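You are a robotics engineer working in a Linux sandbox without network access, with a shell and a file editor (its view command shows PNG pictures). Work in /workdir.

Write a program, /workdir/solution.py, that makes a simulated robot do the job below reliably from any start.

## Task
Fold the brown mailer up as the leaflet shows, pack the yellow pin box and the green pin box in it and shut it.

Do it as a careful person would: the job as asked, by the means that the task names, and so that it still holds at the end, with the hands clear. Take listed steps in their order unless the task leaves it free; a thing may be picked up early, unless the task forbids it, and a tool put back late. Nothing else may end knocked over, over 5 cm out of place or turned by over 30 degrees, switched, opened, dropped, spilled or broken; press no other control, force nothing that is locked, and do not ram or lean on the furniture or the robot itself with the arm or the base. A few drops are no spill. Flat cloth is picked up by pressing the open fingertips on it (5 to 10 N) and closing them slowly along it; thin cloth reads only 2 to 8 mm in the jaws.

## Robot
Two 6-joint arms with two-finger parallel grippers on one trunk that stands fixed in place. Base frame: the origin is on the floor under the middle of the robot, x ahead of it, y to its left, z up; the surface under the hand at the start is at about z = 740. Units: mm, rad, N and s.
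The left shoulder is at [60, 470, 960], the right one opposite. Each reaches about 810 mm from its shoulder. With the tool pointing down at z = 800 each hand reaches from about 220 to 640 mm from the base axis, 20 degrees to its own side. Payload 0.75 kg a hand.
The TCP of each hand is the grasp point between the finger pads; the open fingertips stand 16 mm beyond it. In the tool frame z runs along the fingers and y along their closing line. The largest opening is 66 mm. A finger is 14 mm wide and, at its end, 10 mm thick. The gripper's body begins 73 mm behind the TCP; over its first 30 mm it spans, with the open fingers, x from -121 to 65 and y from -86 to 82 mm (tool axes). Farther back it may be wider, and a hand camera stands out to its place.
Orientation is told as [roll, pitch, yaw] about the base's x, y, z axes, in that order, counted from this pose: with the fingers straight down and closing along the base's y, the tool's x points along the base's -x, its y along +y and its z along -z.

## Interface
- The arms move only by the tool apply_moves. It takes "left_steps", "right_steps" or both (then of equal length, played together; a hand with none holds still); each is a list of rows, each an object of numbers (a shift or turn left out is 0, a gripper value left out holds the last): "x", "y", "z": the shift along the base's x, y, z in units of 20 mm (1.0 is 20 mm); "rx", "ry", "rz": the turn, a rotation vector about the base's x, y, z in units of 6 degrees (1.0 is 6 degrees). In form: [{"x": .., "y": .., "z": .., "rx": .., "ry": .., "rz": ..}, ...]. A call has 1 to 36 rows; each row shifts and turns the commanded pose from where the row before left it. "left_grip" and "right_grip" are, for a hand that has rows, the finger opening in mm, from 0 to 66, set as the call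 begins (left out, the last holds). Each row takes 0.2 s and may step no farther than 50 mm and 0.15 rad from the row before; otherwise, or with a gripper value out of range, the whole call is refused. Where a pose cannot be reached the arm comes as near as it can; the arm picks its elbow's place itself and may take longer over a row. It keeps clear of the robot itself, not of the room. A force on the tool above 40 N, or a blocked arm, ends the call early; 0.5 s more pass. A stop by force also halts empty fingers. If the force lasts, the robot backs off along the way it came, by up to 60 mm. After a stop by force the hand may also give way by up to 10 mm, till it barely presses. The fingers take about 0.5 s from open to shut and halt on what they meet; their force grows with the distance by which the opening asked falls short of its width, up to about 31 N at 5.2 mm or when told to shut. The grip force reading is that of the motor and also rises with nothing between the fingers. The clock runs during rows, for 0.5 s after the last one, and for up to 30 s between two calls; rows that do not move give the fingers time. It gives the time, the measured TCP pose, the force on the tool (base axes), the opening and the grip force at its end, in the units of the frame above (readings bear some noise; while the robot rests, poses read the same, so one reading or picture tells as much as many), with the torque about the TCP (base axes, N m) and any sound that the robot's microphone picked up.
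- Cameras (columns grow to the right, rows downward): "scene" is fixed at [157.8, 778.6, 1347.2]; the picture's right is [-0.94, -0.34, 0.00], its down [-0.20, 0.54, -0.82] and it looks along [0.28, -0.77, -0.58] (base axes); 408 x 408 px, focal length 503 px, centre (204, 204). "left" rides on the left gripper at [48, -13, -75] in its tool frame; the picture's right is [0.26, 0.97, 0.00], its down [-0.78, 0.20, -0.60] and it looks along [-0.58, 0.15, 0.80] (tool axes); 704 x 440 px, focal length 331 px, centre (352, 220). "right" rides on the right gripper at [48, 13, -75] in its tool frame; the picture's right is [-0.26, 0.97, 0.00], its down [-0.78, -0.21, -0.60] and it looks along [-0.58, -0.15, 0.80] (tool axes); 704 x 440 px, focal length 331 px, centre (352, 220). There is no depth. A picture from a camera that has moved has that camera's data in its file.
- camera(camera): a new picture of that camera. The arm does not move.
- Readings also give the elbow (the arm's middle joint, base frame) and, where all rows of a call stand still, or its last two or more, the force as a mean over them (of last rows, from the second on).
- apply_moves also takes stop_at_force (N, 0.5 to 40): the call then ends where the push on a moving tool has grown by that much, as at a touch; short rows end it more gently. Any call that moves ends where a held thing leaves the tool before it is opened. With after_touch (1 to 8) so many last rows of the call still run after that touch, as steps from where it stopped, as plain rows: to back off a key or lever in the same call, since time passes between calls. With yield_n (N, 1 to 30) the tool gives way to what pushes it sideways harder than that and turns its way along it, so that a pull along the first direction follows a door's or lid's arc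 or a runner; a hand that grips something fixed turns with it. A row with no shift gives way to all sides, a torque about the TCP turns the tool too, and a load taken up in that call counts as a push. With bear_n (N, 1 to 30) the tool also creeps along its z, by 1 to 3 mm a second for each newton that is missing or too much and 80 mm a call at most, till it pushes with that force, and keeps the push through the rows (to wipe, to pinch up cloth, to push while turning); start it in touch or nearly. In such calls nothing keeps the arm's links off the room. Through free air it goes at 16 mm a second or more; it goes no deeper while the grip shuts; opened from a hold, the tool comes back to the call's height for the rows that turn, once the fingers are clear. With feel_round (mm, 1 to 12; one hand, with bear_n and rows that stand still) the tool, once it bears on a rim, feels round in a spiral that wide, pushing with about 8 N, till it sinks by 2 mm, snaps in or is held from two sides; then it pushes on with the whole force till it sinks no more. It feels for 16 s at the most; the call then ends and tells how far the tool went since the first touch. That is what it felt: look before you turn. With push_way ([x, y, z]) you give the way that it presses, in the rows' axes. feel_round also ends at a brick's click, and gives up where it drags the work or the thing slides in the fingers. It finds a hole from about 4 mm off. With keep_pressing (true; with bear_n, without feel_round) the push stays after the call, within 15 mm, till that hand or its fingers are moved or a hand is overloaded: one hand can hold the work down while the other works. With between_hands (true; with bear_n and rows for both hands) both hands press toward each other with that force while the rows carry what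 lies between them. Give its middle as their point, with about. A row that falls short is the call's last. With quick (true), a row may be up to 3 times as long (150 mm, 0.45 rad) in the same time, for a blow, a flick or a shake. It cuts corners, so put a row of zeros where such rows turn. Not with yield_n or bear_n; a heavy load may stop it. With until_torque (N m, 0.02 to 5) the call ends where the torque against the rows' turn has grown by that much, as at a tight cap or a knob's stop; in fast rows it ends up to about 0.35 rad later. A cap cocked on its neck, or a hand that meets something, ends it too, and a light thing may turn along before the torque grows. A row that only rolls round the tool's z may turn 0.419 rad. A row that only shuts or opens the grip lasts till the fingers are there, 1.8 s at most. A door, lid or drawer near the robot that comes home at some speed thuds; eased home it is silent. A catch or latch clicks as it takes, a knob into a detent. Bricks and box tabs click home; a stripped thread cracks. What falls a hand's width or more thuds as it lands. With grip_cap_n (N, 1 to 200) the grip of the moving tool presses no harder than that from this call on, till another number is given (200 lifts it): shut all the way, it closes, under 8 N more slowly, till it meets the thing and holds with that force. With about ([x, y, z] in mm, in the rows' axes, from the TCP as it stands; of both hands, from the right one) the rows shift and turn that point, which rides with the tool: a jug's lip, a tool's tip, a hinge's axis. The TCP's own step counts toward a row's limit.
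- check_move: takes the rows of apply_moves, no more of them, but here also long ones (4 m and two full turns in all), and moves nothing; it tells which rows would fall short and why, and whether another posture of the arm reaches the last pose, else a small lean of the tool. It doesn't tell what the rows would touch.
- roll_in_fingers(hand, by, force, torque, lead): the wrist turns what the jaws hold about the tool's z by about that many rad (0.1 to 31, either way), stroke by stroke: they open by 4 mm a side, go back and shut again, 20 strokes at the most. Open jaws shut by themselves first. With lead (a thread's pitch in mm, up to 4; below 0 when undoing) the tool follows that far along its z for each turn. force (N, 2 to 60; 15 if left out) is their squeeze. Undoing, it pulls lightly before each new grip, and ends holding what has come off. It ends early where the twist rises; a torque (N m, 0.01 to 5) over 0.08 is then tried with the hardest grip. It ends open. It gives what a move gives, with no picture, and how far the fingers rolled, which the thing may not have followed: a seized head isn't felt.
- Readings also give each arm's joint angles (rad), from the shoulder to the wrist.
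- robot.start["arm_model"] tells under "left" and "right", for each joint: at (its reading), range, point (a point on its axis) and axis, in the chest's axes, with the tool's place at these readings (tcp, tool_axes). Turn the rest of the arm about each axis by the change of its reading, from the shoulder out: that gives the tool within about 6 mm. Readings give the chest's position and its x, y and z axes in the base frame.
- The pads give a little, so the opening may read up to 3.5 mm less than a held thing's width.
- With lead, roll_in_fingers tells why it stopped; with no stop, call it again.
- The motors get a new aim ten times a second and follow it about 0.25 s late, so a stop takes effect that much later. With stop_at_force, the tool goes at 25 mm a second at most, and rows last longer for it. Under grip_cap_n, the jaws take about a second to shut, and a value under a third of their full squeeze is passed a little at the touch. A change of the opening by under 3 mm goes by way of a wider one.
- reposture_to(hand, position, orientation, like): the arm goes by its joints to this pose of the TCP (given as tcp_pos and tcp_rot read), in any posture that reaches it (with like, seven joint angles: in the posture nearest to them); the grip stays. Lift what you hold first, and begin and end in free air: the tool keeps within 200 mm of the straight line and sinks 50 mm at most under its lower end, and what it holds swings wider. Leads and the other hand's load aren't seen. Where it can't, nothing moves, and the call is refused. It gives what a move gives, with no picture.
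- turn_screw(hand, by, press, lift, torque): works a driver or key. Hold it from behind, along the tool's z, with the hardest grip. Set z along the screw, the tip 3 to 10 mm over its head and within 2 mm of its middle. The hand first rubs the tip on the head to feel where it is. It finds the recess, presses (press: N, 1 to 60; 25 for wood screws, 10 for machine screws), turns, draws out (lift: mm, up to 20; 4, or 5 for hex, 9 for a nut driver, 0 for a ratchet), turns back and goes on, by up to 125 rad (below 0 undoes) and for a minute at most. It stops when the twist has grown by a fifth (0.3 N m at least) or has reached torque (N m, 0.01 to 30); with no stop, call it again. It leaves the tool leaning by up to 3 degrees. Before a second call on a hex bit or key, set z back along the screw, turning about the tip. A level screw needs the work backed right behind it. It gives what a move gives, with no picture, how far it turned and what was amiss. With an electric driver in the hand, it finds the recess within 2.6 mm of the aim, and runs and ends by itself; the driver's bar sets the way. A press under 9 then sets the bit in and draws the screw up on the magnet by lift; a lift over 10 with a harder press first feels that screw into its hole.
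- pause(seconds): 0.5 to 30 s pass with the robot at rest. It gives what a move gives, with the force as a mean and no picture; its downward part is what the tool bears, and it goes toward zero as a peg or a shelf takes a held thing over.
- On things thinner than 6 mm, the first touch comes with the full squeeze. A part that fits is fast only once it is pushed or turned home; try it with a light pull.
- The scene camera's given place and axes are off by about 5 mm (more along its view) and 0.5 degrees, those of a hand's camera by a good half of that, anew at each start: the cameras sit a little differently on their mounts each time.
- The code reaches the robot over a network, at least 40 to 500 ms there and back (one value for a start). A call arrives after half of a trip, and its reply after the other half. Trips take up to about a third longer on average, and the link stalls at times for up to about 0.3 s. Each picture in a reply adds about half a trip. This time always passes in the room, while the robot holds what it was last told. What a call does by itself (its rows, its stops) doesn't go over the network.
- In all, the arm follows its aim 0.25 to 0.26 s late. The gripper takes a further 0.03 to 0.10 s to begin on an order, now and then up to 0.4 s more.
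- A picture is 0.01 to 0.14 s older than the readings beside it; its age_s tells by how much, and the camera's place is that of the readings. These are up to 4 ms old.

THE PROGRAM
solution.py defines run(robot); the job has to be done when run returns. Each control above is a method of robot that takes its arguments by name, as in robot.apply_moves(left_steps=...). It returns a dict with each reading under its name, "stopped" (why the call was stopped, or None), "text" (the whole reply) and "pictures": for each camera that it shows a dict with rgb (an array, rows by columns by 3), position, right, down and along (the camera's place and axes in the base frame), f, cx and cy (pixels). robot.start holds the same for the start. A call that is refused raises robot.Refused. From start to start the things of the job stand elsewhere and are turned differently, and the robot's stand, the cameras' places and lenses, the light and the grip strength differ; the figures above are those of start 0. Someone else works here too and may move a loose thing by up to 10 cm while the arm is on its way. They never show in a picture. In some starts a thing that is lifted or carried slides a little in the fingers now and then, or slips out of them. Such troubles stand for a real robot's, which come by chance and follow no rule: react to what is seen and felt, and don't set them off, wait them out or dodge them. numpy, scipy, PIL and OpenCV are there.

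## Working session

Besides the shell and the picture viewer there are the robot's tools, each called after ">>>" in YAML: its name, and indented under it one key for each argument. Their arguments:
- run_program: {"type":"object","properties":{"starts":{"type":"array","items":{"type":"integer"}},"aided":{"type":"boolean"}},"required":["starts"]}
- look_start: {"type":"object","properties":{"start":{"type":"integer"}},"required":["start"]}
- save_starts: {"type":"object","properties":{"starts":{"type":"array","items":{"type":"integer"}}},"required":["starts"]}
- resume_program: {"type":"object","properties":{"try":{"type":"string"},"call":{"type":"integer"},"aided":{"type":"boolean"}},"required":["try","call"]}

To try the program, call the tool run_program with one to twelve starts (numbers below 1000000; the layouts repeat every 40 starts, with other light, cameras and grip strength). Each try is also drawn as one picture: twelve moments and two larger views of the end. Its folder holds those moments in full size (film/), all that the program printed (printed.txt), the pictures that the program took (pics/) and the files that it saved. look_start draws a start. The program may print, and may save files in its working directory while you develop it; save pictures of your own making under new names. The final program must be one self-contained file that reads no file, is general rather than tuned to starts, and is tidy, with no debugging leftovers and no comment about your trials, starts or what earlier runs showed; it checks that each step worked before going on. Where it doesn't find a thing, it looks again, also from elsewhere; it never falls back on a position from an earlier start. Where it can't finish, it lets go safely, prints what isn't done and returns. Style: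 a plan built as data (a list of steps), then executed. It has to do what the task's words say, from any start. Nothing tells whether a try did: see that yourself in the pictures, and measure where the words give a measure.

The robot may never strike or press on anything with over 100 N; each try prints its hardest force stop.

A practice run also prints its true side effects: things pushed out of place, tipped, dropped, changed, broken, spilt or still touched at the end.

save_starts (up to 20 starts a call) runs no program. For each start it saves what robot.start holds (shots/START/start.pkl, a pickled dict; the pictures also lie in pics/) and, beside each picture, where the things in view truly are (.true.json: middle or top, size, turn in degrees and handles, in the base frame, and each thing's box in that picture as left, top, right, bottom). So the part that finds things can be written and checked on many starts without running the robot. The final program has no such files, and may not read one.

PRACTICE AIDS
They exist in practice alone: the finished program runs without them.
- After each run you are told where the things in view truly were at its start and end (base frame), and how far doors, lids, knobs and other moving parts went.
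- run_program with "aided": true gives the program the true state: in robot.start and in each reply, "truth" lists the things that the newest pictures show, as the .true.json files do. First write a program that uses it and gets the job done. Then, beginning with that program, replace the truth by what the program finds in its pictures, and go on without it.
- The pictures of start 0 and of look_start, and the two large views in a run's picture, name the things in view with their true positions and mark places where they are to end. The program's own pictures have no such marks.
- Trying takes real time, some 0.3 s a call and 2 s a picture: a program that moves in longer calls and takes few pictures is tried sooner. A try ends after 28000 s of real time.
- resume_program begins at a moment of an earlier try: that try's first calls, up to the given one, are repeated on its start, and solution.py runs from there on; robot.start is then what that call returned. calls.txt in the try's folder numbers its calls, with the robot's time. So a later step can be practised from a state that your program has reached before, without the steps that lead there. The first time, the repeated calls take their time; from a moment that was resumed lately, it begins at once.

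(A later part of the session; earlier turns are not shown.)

```bash
cd /workdir && ls && ls src exp dev && wc -l src/*.py exp/*.py dev/*.py && cat src/a_kin.py
```

```text
dev
exp
pics
runs
shots
solution.py
src
start0
dev:
V.pkl
base.py
build.py
cal1.pkl
cal1.py
cal2.py
cal3.py
cal4.py
dry.py
fing.py
fing2.py
fing3.py
fr.py
fr2.py
geo.py
grip_view.py
harness.py
kin.py
last.sh
layout.py
m.png
m0.png
m12.png
m24.png
m36.png
mont.py
mont2.py
ortho.png
plot.py
pre.py
reach.py
rect.py
s.png
s2.png
shape.py
sheet.py
shelf.py
stiff.py
t_cal.py
vis0.py

exp:
common.py
e1.py
e10.py
e11.py
e2.py
e3.py
e4.py
e5.py
e6.py
e7.py
e8.py
e9.py

src:
a_kin.py
b_hands.py
c_vision.py
d_mailer.py
  226 src/a_kin.py
   79 src/b_hands.py
  208 src/c_vision.py
   52 src/d_mailer.py
  231 exp/common.py
   17 exp/e1.py
    6 exp/e10.py
    9 exp/e11.py
   21 exp/e2.py
   20 exp/e3.py
    4 exp/e4.py
   14 exp/e5.py
    5 exp/e6.py
   21 exp/e7.py
   25 exp/e8.py
   35 exp/e9.py
   29 dev/base.py
   10 dev/build.py
   29 dev/cal1.py
   76 dev/cal2.py
   15 dev/cal3.py
   33 dev/cal4.py
   65 dev/dry.py
   29 dev/fing.py
   34 dev/fing2.py
   15 dev/fing3.py
   25 dev/fr.py
   22 dev/fr2.py
   23 dev/geo.py
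   13 dev/grip_view.py
   83 dev/harness.py
   28 dev/kin.py
   14 dev/layout.py
   16 dev/mont.py
    9 dev/mont2.py
   16 dev/plot.py
   31 dev/pre.py
   11 dev/reach.py
   17 dev/rect.py
   36 dev/shape.py
   15 dev/sheet.py
   16 dev/shelf.py
   15 dev/stiff.py
   21 dev/t_cal.py
   66 dev/vis0.py
 1785 total
import cv2
import numpy as np
from scipy import ndimage
from scipy.spatial.transform import Rotation

HANDS = ("left", "right")
SIDE = {"left": 1, "right": -1}
OTHER = {"left": "right", "right": "left"}
DOWN = np.diag([-1.0, 1.0, -1.0])   # tool axes with the fingers straight down
TIP = np.array([0.0, 0.0, 15.0])    # middle between the fingertips' ends, in the tool frame
JOINTS = [0, 1, 3, 4, 5, 6]         # the readings list a seventh joint that never moves
UP = np.array([0.0, 0.0, 1.0])


class Trouble(Exception):
    """A step cannot be carried out, or did not work."""


# ------------------------------------------------------------------ geometry

def vec(*values):
    return np.array(values, float)


def unit(v):
    return np.asarray(v, float) / np.linalg.norm(v)


def skew(a):
    return np.array([[0, -a[2], a[1]], [a[2], 0, -a[0]], [-a[1], a[0], 0]], float)


def turn(rotvec):
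    return cv2.Rodrigues(np.asarray(rotvec, float))[0]


def rotvec(rot):
    return Rotation.from_matrix(rot).as_rotvec()


def rot_x(deg):
    return turn([np.radians(deg), 0, 0])


def rot_y(deg):
    return turn([0, np.radians(deg), 0])


def rot_z(deg):
    return turn([0, 0, np.radians(deg)])


def orthonormal(m):
    u, _, v = np.linalg.svd(m)
    return u @ v


def frame(rot=None, pos=(0, 0, 0)):
    """A 4 x 4 pose."""
    t = np.eye(4)
    if rot is not None:
        t[:3, :3] = rot
    t[:3, 3] = pos
    return t


def inverse(t):
    return frame(t[:3, :3].T, -t[:3, :3].T @ t[:3, 3])


def apply(t, points):
    return np.asarray(points, float) @ t[:3, :3].T + t[:3, 3]


def gap(a, b):
    """The shift and the rotation vector that lead from pose a to pose b."""
    return np.r_[b[:3, 3] - a[:3, 3], rotvec(b[:3, :3] @ a[:3, :3].T)]


def moved(t, step):
    return frame(turn(step[3:]) @ t[:3, :3], t[:3, 3] + step[:3])


def heading(t):
    return np.degrees(np.arctan2(t[1, 0], t[0, 0]))


def cosd(deg):
    return np.cos(np.radians(deg))


def sind(deg):
    return np.sin(np.radians(deg))


# ------------------------------------------------------------------ one arm

class Arm:
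    """Kinematics of one arm, its reading errors, and the commands that cancel its friction and sag.

    All poses are those of the point between the fingertips' ends, with the tool's axes.
    """

    MASSES = ((1, 0.79, 1, 2, 0.7), (2, 0.32, 2, 4, 0.35), (3, 0.41, 2, 4, 0.85), (4, 0.72, 4, 5, 0.9))
    STIFFNESS = np.array([220, 260, 600, 55, 220, 40]) * 1000.0    # N mm per rad
    LOADED = np.array([0, 0.27, 0.4, 0, 0, 0])      # growth of each joint's friction per N m that it bears
    LOWER = np.array([-3.0, -1.75, 0.2, -3.0, -1.78, -3.0])
    UPPER = np.array([3.0, 1.18, 3.05, 3.0, 2.15, 3.0])

    def __init__(self, start, hand):
        model = start["arm_model"][hand]
        chest = frame(np.array(start["chest axes"]).T, start["chest position"])
        self.hand = hand
        self.home = np.array(model["at"])[JOINTS]
        self.points = apply(chest, np.array(model["point"])[JOINTS])
        self.axes = np.array([unit(chest[:3, :3] @ model["axis"][j]) for j in JOINTS])
        self.tool = chest @ frame(orthonormal(np.array(model["tool_axes"]).T), model["tcp"]) @ frame(pos=TIP)
        self.offset = np.zeros(6)       # true minus read joint angles
        self.mount = np.eye(4)          # correction of the hand camera's pose in the tool frame
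        self.read(start)
        self.goal = self.q.copy()       # where the joints were last meant to be
        self.aim = self.forward(self.q)[0]      # the sum of all rows sent so far
        self.slip = np.zeros(6)         # which way each joint's friction is loaded, -1 to 1
        self.push = np.zeros(3)         # the force that the fingertips are to put on what they touch
        # Servo model, learnt on the way: offset of the aim (6), friction band (6), sag per N m (6).
        self.servo = np.r_[0, 0, 9, np.radians([-0.85 * SIDE[hand], -0.7, 0]),
                           np.radians([0.12, 0.44, 0.24, 0.22, 0.25, 0.15]), np.radians([0, 0.2, 0.07, 0.3, 0.6, 0])]
        self.aim_doubt = np.r_[3, 3, 5, np.radians([0.5, 0.5, 0.3])] ** 2
        self.servo_cov = np.diag(np.r_[self.aim_doubt, np.radians([0.04, 0.09, 0.07, 0.06, 0.06, 0.06]) ** 2,
                                       np.radians([0, 0.05, 0.05, 0.3, 0.3, 0]) ** 2])

    def forward(self, q):
        """Pose, Jacobian and the joints' places for joint angles q."""
        rot, pos = np.eye(3), np.zeros(3)
        points, axes = np.empty((6, 3)), np.empty((6, 3))
        for j in range(6):
            points[j], axes[j] = rot @ self.points[j] + pos, rot @ self.axes[j]
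            rot = rot @ turn(self.axes[j] * (q[j] - self.home[j]))
            pos = points[j] - rot @ self.points[j]
        pose = frame(rot, pos) @ self.tool
        return pose, np.vstack([np.cross(axes, pose[:3, 3] - points).T, axes.T]), points

    def solve(self, pose, seed):
        """Joint angles near the seed that give the pose, or None."""
        q = np.array(seed, float)
        for _ in range(40):
            now, jac, _ = self.forward(q)
            error = gap(now, pose)
            if abs(error[:3]).max() < 0.05 and abs(error[3:]).max() < 3e-4:
                return q
            step = np.linalg.lstsq(jac, error, rcond=None)[0]
            q += step * min(1.0, 0.35 / abs(step).max())
        return None

    def joints_for(self, pose, seed):
        """The readings at which the hand truly has this pose, or None if it is out of reach."""
        q = self.solve(pose, seed + self.offset)
        if q is None or (q - self.offset < self.LOWER).any() or (q - self.offset > self.UPPER).any():
            return None
        return q - self.offset

    def read(self, reply):
        rot = Rotation.from_euler("xyz", reply[self.hand + "_tcp_rot"]).as_matrix() @ DOWN
        self.read_pose = frame(rot, reply[self.hand + "_tcp_pos"]) @ frame(pos=TIP)
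        coarse = np.array(reply[self.hand + "_joint angles"])[JOINTS]
        fine = self.solve(self.read_pose, coarse)
        self.q = coarse if fine is None else fine
        self.opening = reply[self.hand + "_grip_width"]

    @property
    def pose(self):
        """Where the hand truly is."""
        return self.forward(self.q + self.offset)[0]

    @property
    def goal_pose(self):
        return self.forward(self.goal + self.offset)[0]

    def _lead_terms(self, q):
        """How far the aim must lead the joints at q, as a linear map of the servo model."""
        pose, jac, points = self.forward(q)
        load = np.zeros(6)
        for link, mass, a, b, share in self.MASSES:
            arms = points[a] + share * (points[b] - points[a]) - points[:link + 1]
            load[:link + 1] += (np.cross(arms, [0, 0, -0.00981 * mass]) * jac[3:, :link + 1].T).sum(1)
        carried = np.eye(6)
        carried[3:, 3:] = pose[:3, :3] @ self.tool[:3, :3].T
        friction = 1 + self.LOADED * abs(load - self.push @ jac[:3] / 1000)
        return pose, np.c_[-carried, jac * self.slip * friction, -jac * load], jac

    def rows_for(self, path):
        """Rows that take the joints along the path."""
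        rows = []
        tcp = frame(pos=-TIP)
        for q in path:
            self.slip = np.clip(self.slip + (q - self.goal) / 0.0006, -1, 1)
            self.goal = q
            pose, terms, jac = self._lead_terms(q)
            aim = moved(pose, terms @ self.servo + jac @ (self.push @ jac[:3] / self.STIFFNESS))
            step = gap(self.aim @ tcp, aim @ tcp)
            step *= min(1.0, 49 / max(np.linalg.norm(step[:3]), 1e-9), 0.148 / max(np.linalg.norm(step[3:]), 1e-9))
            self.aim = moved(self.aim @ tcp, step) @ frame(pos=TIP)
            rows.append(dict(zip(("x", "y", "z", "rx", "ry", "rz"),
                                 map(float, np.r_[step[:3] / 20, np.degrees(step[3:]) / 6]))))
        return rows

    def learn(self, before):
        """Update the servo model after a move through free air."""
        pose, terms, jac = self._lead_terms(self.q)
        sliding = (self.q - before) * self.slip > 0.002
        self.servo_cov[:6, :6] += np.diag(self.aim_doubt) * 0.01
        noise = np.diag(np.r_[0.8, 0.8, 0.8, 0.003, 0.003, 0.003] ** 2)
        doubt = terms[:, 6:12] * self.servo[6:12] * np.where(sliding, 0.2, 1.2)
        noise += doubt @ doubt.T
        surprise, spread = gap(pose, self.aim) - terms @ self.servo, terms @ self.servo_cov @ terms.T + noise
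        spread *= max(1.0, surprise @ np.linalg.solve(spread, surprise) / 12)
        gain = self.servo_cov @ terms.T @ np.linalg.inv(spread)
        self.servo += gain @ surprise
        self.servo_cov -= gain @ terms @ self.servo_cov

    def lose_aim(self):
        """The controller has set its aim to where the arm stands."""
        self.goal, self.slip, self.aim = self.q.copy(), np.zeros(6), self.forward(self.q)[0]
        self.servo[:6] = 0
        self.servo_cov[:6], self.servo_cov[:, :6] = 0, 0
        self.servo_cov[:6, :6] = np.diag(self.aim_doubt) * 2
```

```bash
cd /workdir && cat src/b_hands.py src/d_mailer.py
```

```text
# ------------------------------------------------------------------ both hands

class Hands:
    """Moves the two hands along paths of true poses and takes pictures."""

    def __init__(self, robot):
        self.robot = robot
        self.arms = {hand: Arm(robot.start, hand) for hand in HANDS}
        self.reply = robot.start

    def _send(self, paths, free, **options):
        before = {hand: self.arms[hand].q for hand in paths}
        rows = {hand + "_steps": self.arms[hand].rows_for(path) for hand, path in paths.items()}
        self.reply = self.robot.apply_moves(**rows, **options)
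        for arm in self.arms.values():
            arm.read(self.reply)
        short = [key for key in self.reply if "out of reach" in key]
        for hand in paths:
            if self.reply["stopped"] or any(key.startswith(hand) for key in short):
                self.arms[hand].lose_aim()
            elif hand in free:
                self.arms[hand].learn(before[hand])
        if self.reply["stopped"]:
            raise Trouble("a move was stopped: " + self.reply["stopped"])
        if short:
            raise Trouble(short[0] + ": " + self.reply[short[0]])

    def trace(self, ways, step, seeds=None):
        """Joint paths, of equal length, along straight pieces through each hand's poses."""
        paths = {hand: [] for hand in ways}
        seeds = dict(seeds or {hand: self.arms[hand].goal for hand in ways})
        last = {hand: self.arms[hand].forward(seeds[hand] + self.arms[hand].offset)[0] for hand in ways}
        for k in range(max(map(len, ways.values()))):
            gaps = {hand: gap(last[hand], way[min(k, len(way) - 1)]) for hand, way in ways.items()}
            count = max(max(np.linalg.norm(g[:3]) / step, np.linalg.norm(g[3:]) / min(0.11, 0.015 * step))
                        for g in gaps.values())
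            count = max(1, int(np.ceil(count - 0.05)))
            for hand, g in gaps.items():
                for share in np.arange(1, count + 1) / count:
                    q = self.arms[hand].joints_for(moved(last[hand], g * share), seeds[hand])
                    if q is None or abs(q - seeds[hand]).max() > 0.7:
                        raise Trouble("the %s hand cannot reach a place that it needs" % hand)
                    paths[hand].append(q)
                    seeds[hand] = q
                last[hand] = moved(last[hand], g)
        return paths

    def play(self, paths, free=(), grips=None, **options):
        options.update({hand + "_grip": float(width) for hand, width in (grips or {}).items()})
        length = len(next(iter(paths.values())))
        calls = -(-length // 36)
        for k in range(calls):
            part = slice(k * length // calls, (k + 1) * length // calls)
            self._send({hand: path[part] for hand, path in paths.items()}, free, **options)

    def move(self, ways, step=25, touching=(), push=None, grips=None, settle=None, **options):
        """Move each hand through its poses, step mm a row. Hands that are touching something keep their push."""
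        ways = {hand: way if isinstance(way, list) else [way] for hand, way in ways.items()}
        push = push or {}
        free = [hand for hand in ways if hand not in touching and hand not in push]
        for hand in ways:
            self.arms[hand].push = np.array(push.get(hand, (0, 0, 0)), float)
            if hand not in touching:
                self.arms[hand].goal = self.arms[hand].q.copy()
        self.play(self.trace(ways, step), free, grips, **options)
        for _ in range(3 if settle else 0):
            off = [hand for hand in free if np.linalg.norm(gap(self.arms[hand].pose, ways[hand][-1])[:3]) > settle]
            if not off:
                break
            self.move({hand: ways[hand][-1] for hand in off}, step=2)

    def grip(self, grips, **options):
        """Set the openings while the hands stand still."""
        self.play({hand: [self.arms[hand].goal] for hand in grips}, grips=grips, **options)

    def look(self, name):
        return View(self.robot.camera(camera=name)["pictures"][name], self.arms.get(name))


# ------------------------------------------------------------------ the mailer as a jointed model

def crease_table():
    """Each panel's parent, and a point on its crease and the crease's direction in the flat blank."""
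    table = {"front wall": ("base", (-51.5, 0), (0, 1)), "back wall": ("base", (51.5, 0), (0, -1)),
             "lid": ("back wall", (106.3, 0), (0, -1)), "tuck flap": ("lid", (206.1, 0), (0, -1))}
    for hand, side in SIDE.items():
        for name, parent, y in (("front ear", "front wall", 89.8), ("back ear", "back wall", 89.8),
                                ("lid wing", "lid", 82.0), ("outer wall", "base", 93.2),
                                ("wall top", hand + " outer wall", 148.2), ("inner wall", hand + " wall top", 155.2)):
            table[hand + " " + name] = (parent, (0, side * y), (side, 0))
    return table


CREASES = crease_table()


def panel_pose(name, angles):
    """Takes points of the flat blank to where this panel has them, in the mailer's frame."""
    if name == "base":
        return np.eye(4)
    parent, point, axis = CREASES[name]
    rot = turn(np.radians(angles.get(name, 0.0)) * vec(*axis, 0))
    point = vec(*point, CARD / 2)
    return panel_pose(parent, angles) @ frame(rot, point - rot @ point)


def panel_table():
    """Each panel's corners in the flat blank."""
    def mirrored(half):
        return half + [(x, -y) for x, y in half[::-1]]

    table = {"base": mirrored([(-51.5, 93.2), (51.5, 93.2)]),
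             "front wall": mirrored([(-106.3, 89.8), (-51.5, 89.8)]),
             "back wall": mirrored([(51.5, 89.8), (106.3, 89.8)]),
             "lid": mirrored([(106.3, 82), (206.1, 82)]),
             "tuck flap": mirrored([(206.1, 77.5), (236, 77.5), (244.8, 75), (251.6, 69), (255.8, 60.4)])}
    ear = [(53, 89.8), (53, 134), (56, 137.2), (88.3, 137.2), (103, 112), (104.3, 89.8)]
    sided = {"back ear": ear, "front ear": [(-x, y) for x, y in ear[::-1]],
             "lid wing": [(110, 82), (116.8, 100.7), (129, 112.9), (151.7, 128.1), (184.2, 128.1), (200.1, 82)],
             "outer wall": [(-51.5, 93.2), (-51.5, 148.2), (51.5, 148.2), (51.5, 93.2)],
             "wall top": [(-48.9, 148.2), (-48.6, 155.2), (48.6, 155.2), (48.9, 148.2)],
             "inner wall": [(-48.6, 155.2), (-45.8, 208.1), (45.8, 208.1), (48.6, 155.2)]}
    for name, corners in sided.items():
        table["left " + name] = corners
        table["right " + name] = [(x, -y) for x, y in corners[::-1]]
    return {name: np.array(corners, float) for name, corners in table.items()}


PANELS = panel_table()
```

```bash
cd /workdir && cat exp/common.py
```

```text
DRY = 'dry' in __import__('os').getcwd()
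def tool(pos, lean=0, toward=0, spin=0):
    """fingers lean by `lean` degrees from straight down, pointing to heading `toward`; spin about vertical first"""
    return frame(turn(np.radians(lean) * vec(sind(toward), -cosd(toward), 0)) @ rot_z(spin) @ DOWN, pos)

class Job:
    pass

def survey(job):
    H = job.hands; B = job.box
    sightings = []; views = {h: [] for h in HANDS}
    for aim, z, yaw, pit, rol in (((60, 60), 150, 0, 10, 0), ((40, 60), 130, -60, 0, -25), ((60, 40), 140, -85, 15, -5), ((30, 60), 110, -25, -15, -10)):
        ways = {}
        for h in HANDS:
            g = SIDE[h]
            R = rot_x(rol * g) @ rot_z(yaw * g) @ rot_y(pit) @ DOWN
            d = R @ vec(-.3, 0, .95)
            p = apply(B, [aim[0], aim[1] * g, 0]) - d * z / -d[2]
            p[0] = max(p[0], 290)
            p[1] = g * max(g * p[1], g * B[1, 3] + 175)
            ways[h] = frame(R, p)
        H.move(ways, step=40)
        show(job)
        for h in HANDS:
            v = H.look(h); views[h].append(v)
            C, info, n, seen = fit_blank(v, inverse(B) @ v.pose, (40, 30, 20, 12, 8, 5, 4, 4))
            log(h, n, seen)
            if n > 60 and n > .6 * seen: sightings.append((v, C, info))
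    F = {h: (views[h][0],) + fit_fingers(views[h]) for h in HANDS}
    job.box = calibrate(H.arms, B, sightings, F)
    log("box", gap(B, job.box), [np.degrees(a.offset) for a in H.arms.values()])


def begin(robot):
    if RESUME:
        job = restore(robot, Job)
    else:
        job = Job(); job.hands = Hands(Spy(robot)); job.box = true_blank(job.hands.robot.truth)
        B = true_box(job.hands.robot); survey(job); job.shift = job.box @ inverse(B)
        checkpoint("cal", job)
    global JOB
    JOB = job; job.angles = {k: job.hands.robot.truth["brown mailer " + k]["now"] for k in CREASES if "brown mailer " + k in job.hands.robot.truth}
    return job, job.hands

def run(robot):
    try:
        main(robot)
    except Trouble as e:
        import traceback
        log("TROUBLE", e); print("TROUBLE", e, [x.line[:80] for x in traceback.extract_tb(e.__traceback__)][1])

def true_box(spy):
    T = spy.truth; m = T["brown mailer"]
    yaws = [m["yaw"] + 90]
    for n, off in (("front wall", -90), ("back wall", 90), ("left outer wall", 0), ("right outer wall", 180)):
        if "brown mailer " + n in spy.fresh:
            a = T["brown mailer " + n]["axis"]; yaws.append(np.degrees(np.arctan2(a[1], a[0])) + off)
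    return frame(rot_z(np.mean((np.array(yaws) + 90) % 180 - 90)), [m["centre"][0], m["centre"][1], 740])

def retruth(job):
    if "brown mailer" not in job.hands.robot.fresh: job.hands.look("scene")
    if not DRY:
        job.box = job.shift @ true_box(job.hands.robot)
        job.angles = {k: job.hands.robot.truth["brown mailer " + k]["now"] for k in CREASES if "brown mailer " + k in job.hands.robot.truth}

def press(job, h, x, y, w=0, lean=40, force=18, z=70):
    """h holds the base down at (x, y), leaning out to its side"""
    H = job.hands; g = SIDE[h]
    P = lambda z: job.box @ tool((x, y, 3 + 7 * sind(lean) + z), lean, -90 * g, -90 * g)
    H.move({h: P(z)}, grips={h: w}); H.move({h: P(6)}); H.move({h: P(0)}, step=3, push={h: (0, 0, -force)})

def up(job, h, z=50):
    job.hands.move({h: frame(pos=(0, 0, z)) @ job.hands.arms[h].pose})

def pry(job, h, edge, inward, length, top=48, spin=0, half=9.5, force=11, lean=2):
    H = job.hands; inward = vec(*inward, 0); edge = vec(*edge, 0)
    toward = np.degrees(np.arctan2(-inward[1], -inward[0]))
    P = lambda d, z: job.box @ tool(edge + inward * (d - half) + UP * z, lean, toward, spin)
    def where():
        p = apply(inverse(job.box), H.arms[h].pose[:3, 3]); return (p - edge) @ inward + half, p[2]
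    F = job.box[:3, :3] @ inward * force
    H.move({h: P(-8, 40)}, grips={h: 0}); H.move({h: P(-6, 4)}, step=12)
    H.move({h: P(-5, -1.5)}, step=2, push={h: -3 * UP})
    H.move({h: P(1, where()[1] - .5)}, step=2, push={h: F * .8 - 4 * UP}); d0, z0 = where()
    d, floor = where(); show(job, "edge d%.1f %.1f floor %.1f %.1f" % (d0, d, z0, floor), [h])
    arc = lambda a: P(d + length * (1 - cosd(a)) + min(a, 6) / 6, floor + length * sind(a))
    H.move({h: [arc(a) for a in (2, 4, 7, 11, 16)]}, step=6, push={h: F}); show(job, "pry", [h])
    H.move({h: [arc(a) for a in np.linspace(22, top, 5)]}, step=6, push={h: F}, touching=[h]); show(job, "pry", [h])
    d, z = where()
    H.move({h: [P(d - 14, z), P(d - 16, z + 15)]}, step=10); show(job, "pried", [h])

def now(job, name):
    return job.hands.robot.truth["brown mailer " + name]["now"] if not DRY else 20

def wait(job, h, x=-10, y=215, z=90):
    return job.box @ tool((x, SIDE[h] * y, z), 20, -90 * SIDE[h], 0)

def slide(job, target, x=-15, y=140, force=12):
    H = job.hands
    both = lambda B, z: {h: B @ tool((x, SIDE[h] * y, 7.5 + z), 30, -90 * SIDE[h], 0) for h in HANDS}
    H.move({h: [both(job.box, 60)[h], both(job.box, 8)[h]] for h in HANDS}, grips={h: 0 for h in HANDS})
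    H.move(both(job.box, 0), step=3, push={h: (0, 0, -force) for h in HANDS}); show(job, "on")
    g = gap(job.box, target); n = int(np.linalg.norm(g[3:]) / .15) + 1
    P = {h: force * (.5 * unit(both(target, 0)[h][:3, 3] - both(job.box, 0)[h][:3, 3]) - UP) for h in HANDS}
    angles, job.angles = job.angles, {}
    H.move({h: [both(moved(job.box, g * k / n), 0)[h] for k in range(1, n + 1)] for h in HANDS}, step=10, push=P); job.angles = angles
    job.box = target; show(job, "slid")
    H.move({h: [both(target, 15)[h], wait(job, h)] for h in HANDS}, step=20)
    retruth(job); log("slid", gap(target, job.box)[:2], heading(job.box) - heading(target))

def place(job, x, y, hd=0):
    return frame(rot_z(hd), (x, y, job.box[2, 3]))

def fold_back(job):
    H = job.hands
    if not hasattr(job, "w"):
        press(job, "left", 160, 50, 40)
        pry(job, "right", (166, -128), (0, 1), 46)
        up(job, "left"); retruth(job)
        press(job, "left", -40, 84, 50, 52, 22); retruth(job); job.w = 1; checkpoint("wing", job)
    def wing(wall, lid, phi, r=30, up=0):
        return job.box @ panel_pose("right lid wing", {"back wall": wall, "lid": lid, "right lid wing": phi}) @ tool((168, -82 - r, 1.5 + up), 90, 90)
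    low = lambda y, z, lean=40: job.box @ tool((168, y, z), lean, 90) @ frame(pos=(0, 22, 0))
    H.move({"right": low(-150, 40)}, grips={"right": 44}); H.move({"right": low(-140, 10)}); H.look("right")
    H.move({"right": low(-138, 5)}, step=3, push={"right": -2 * UP}); show(job, "low", ["right"])
    H.move({"right": [low(-124, 5.5), low(-118, 15, 44), low(-104, 20, 46)]}, step=4, touching=HANDS); show(job)
    H.move({"right": wing(0, 0, 44, 28, 0)}, step=8, grips={"right": 0}, touching=HANDS); show(job)
    for part in (((10, 0, 40), (25, 0, 32), (45, 0, 20), (70, 0, 0)), ((90, 0, -15),), ((110, 0, -25),)):
        H.move({"right": [wing(*s) for s in part]}, step=8, touching=HANDS); show(job, "wall%d" % part[-1][0])
    H.robot.pause(seconds=5); H.look("left"); show(job)
    H.move({"right": [wing(90, 0, -15), wing(64, 0, -5)]}, step=8, touching=HANDS); show(job)
    H.grip({"right": 30})
    H.move({"right": wing(64, 0, -5, 70)}); H.look("scene"); show(job)
    retruth(job)

PAD = np.array([[x, y, 0] for x in (-7, 7) for y in (-9.5, 9.5)])
def touch(name, angles, spot, R, off=0, side=-1):
    T = panel_pose(name, angles); n = -side * T[:3, 2]; c = PAD @ R.T; k = (c @ n).argmax()
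    return frame(R, apply(T, (*spot, 1.5 + side * (1.5 + off))) - c[k])

def rot(lean, toward, spin): return tool((0, 0, 0), lean, toward, spin)[:3, :3]

def fold_back2(job, top=155):
    H = job.hands
    def behind(a, off=0, y=-76):
        lean, toward = np.interp(a, (64, 110, 155), (61, 58, 50)), np.interp(a, (64, 110, 155), (121, 121, 112))
        r = np.interp(a, (50, 120, 155), (50, 45, 45))
        return job.box @ touch("back wall", {"back wall": a}, (51.5 + r, y), rot(lean, toward, toward), off)
    a0 = now(job, "back wall") if not DRY else 62
    H.move({"right": behind(a0, 14, -160)}, grips={"right": 0}); H.move({"right": behind(a0, 8)}, step=10)
    F = lambda a, k=1: k * .058 * a * job.box[:3, :3] @ vec(-sind(a), 0, cosd(a))
    for part in ((a0, 95), (110, 125), (140, top)):
        H.move({"right": [behind(a) for a in part]}, step=6, push={"right": F(part[-1])}); show(job, "a%d" % part[-1])
    H.robot.pause(seconds=7); H.look("left"); show(job, "", [])
    H.move({"right": [behind(a) for a in (130, 110, 90)] + [behind(80, 8), behind(80, 20, -160)]}, step=10, touching=HANDS); H.look("left"); show(job)
    retruth(job)

def fold_front(job, top=155, y=35):
    H = job.hands
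    press(job, "left", 17, 84, 28, 52, 22, z=40); retruth(job); show(job)
    pry(job, "right", (-106.3, y), (1, 0), 54.8, half=7, top=46); retruth(job)
    a0 = now(job, "front wall")
    def before(a, r, off=0):
        return job.box @ touch("front wall", {"front wall": a}, (-51.5 - r, y), rot(np.interp(a, (40, 155), (16, 33)), 0, 0), off)
    e = vec(-51.5 - 54.8 * cosd(a0), y, 54.8 * sind(a0))
    low = lambda dx, z: job.box @ tool((e[0] - 7 - (e[2] - 4) * .29 + dx, y, z), 16, 0, 0)
    H.move({"right": [low(-10, 60)]}); H.move({"right": low(-6, 5)}, step=12); show(job, "low", ["right"])
    F = lambda a, k=1: k * .058 * a * job.box[:3, :3] @ vec(sind(a), 0, cosd(a))
    H.move({"right": [low(2, 5), low(9, 16), before(55, 42)]}, step=5, push={"right": F(50)}); show(job, "scoop")
    for part in ((75, 95), (110, 125), (140, top)):
        H.move({"right": [before(a, 43) for a in part]}, step=6, push={"right": F(part[-1])}); show(job, "a%d" % part[-1])
    H.robot.pause(seconds=7); H.look("left"); show(job, "", [])
    H.move({"right": [before(a, 43) for a in (130, 110, 90)] + [before(80, 43, 5), before(80, 90, 5)]}, step=10, touching=HANDS); H.look("left"); show(job)
    retruth(job)

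def leave(job, h):
    p = apply(inverse(job.box), job.hands.arms[h].pose[:3, 3]); T = job.hands.arms[h].pose
    job.hands.move({h: [frame(pos=(0, 0, 8)) @ T, frame(pos=job.box[:3, :3] @ vec(0, SIDE[h] * 175 - p[1], 60)) @ T]}, step=15)

def insist(job, h, pose, push, tol=2, most=28, tries=4):
    H = job.hands; arm = H.arms[h]; push = np.array(push, float)
    for _ in range(tries):
        error = pose[:3, 3] - arm.pose[:3, 3]
        if np.linalg.norm(error) < tol: break
        jac = arm.forward(arm.q)[1][:3]
        push = push + np.linalg.solve(jac @ (jac / arm.STIFFNESS).T, error) * .8
        push *= min(1, most / np.linalg.norm(push))
        H.move({h: pose}, step=3, push={h: push}); show(job, "insist " + fmt(job.box[:3, :3].T @ push), [h])
    return push

def watch(job, cam, times=(1, 2, 4, 8)):
    for t in times:
        job.hands.robot.pause(seconds=t); job.hands.look(cam); show(job, "t%.0f" % job.hands.robot.last["time"], [])

def front_pose(job, a, y, s0=11, off=0):
    lam = np.interp(a, (25, 70, 145), (4, 14, 26))
    u, n, f = vec(-cosd(a), 0, sind(a)), vec(sind(a), 0, cosd(a)), vec(sind(lam), 0, -cosd(lam))
    edge = vec(-51.5, y, 1.5) + 54.8 * u - 1.5 * n
    corner = edge + s0 * (f if a + lam < 90 else -u)
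    return job.box @ tool(corner - (9.5 + off) * vec(cosd(lam), 0, sind(lam)), lam, 0, np.interp(a, (60, 130), (-88, -66)))

def fold_front2(job, y=50, hold=7):
    H = job.hands; R = job.box[:3, :3]
    a0 = now(job, "front wall") if not DRY else 26
    job.angles = {k: v for k, v in job.angles.items() if k != "front wall"}
    F = lambda a, rad: R @ (.058 * a * vec(sind(a), 0, cosd(a)) + rad * vec(cosd(a), 0, -sind(a)))
    H.move({"right": frame(pos=(0, 0, 35)) @ front_pose(job, a0, y, off=10)}); H.move({"right": front_pose(job, a0, y, off=7)}, step=10); show(job, "by", ["right"])
    for part, rad in (((a0,), 5), ((a0 + 10, 50, 65), 4), ((80, 95), 3), ((110, 124), 3), ((135, 148), 3)):
        H.move({"right": [front_pose(job, a, y) for a in part]}, step=6, push={"right": F(part[-1], rad)}); show(job, "a%d" % part[-1])
    insist(job, "right", front_pose(job, 152, y), F(148, 3), most=24, tries=3)
    watch(job, "left", hold)
    H.move({"right": [front_pose(job, a, y) for a in (130, 110, 90)] + [front_pose(job, 80, y, off=6), frame(pos=(0, 0, 30)) @ front_pose(job, 80, y, off=6)]}, step=10, touching=HANDS); H.look("left"); show(job)
    retruth(job)

def pry_front(job, y=-18, force=8):
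    H = job.hands; h = "right"; R = job.box[:3, :3]
    job.angles = {k: v for k, v in job.angles.items() if k != "front wall"}
    P = lambda x, z, lean=0: job.box @ tool((x - 9.5, y, z + 9.5 * sind(lean)), lean, 0, -90)
    where = lambda: apply(inverse(job.box), H.arms[h].pose[:3, 3])[[0, 2]] + [9.5, 0]
    F = R @ vec(force, 0, 0)
    H.move({h: P(-114, 30)}, grips={h: 0}); H.move({h: P(-113, 4)}, step=12)
    H.move({h: P(-112, -1.5)}, step=2, push={h: -3 * UP})
    H.move({h: P(-106, where()[1] - .5)}, step=2, push={h: F * .7 - 3 * UP}); x, z = where(); show(job, "edge", [h])
    H.move({h: [P(x + .5, z + k) for k in (2, 4, 6, 8, 10)]}, step=3, push={h: F}); show(job, "lift", [h])
    H.move({h: [P(x - 5, z + 9)]}, step=3); show(job, "off", [h])
    H.move({h: P(x - 5, z - .5, 5)}, step=3, push={h: -2 * UP}); show(job, "down", [h])
    H.move({h: P(x + 1.5, where()[1] - 9.5 * sind(5) - .3, 5)}, step=3, push={h: F * .7 - UP}); show(job, "edge", [h])
    arc = lambda a: P(x + 54.8 * (1 - cosd(a)), z + 54.8 * sind(a) - np.interp(a, (6, 30), (6, 8)), np.interp(a, (6, 45), (5, 12)))
    for part in ((9, 13, 18), (24, 30), (38, 46, 54)):
        H.move({h: [arc(a) for a in part]}, step=5, push={h: F * .8}); show(job, "a%d" % part[-1], [h])
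    H.move({h: [arc(45), frame(pos=R @ vec(-12, 0, 0)) @ arc(32), frame(pos=R @ vec(-12, 0, 35)) @ arc(32)]}, step=10); show(job, "pried", [h])
```

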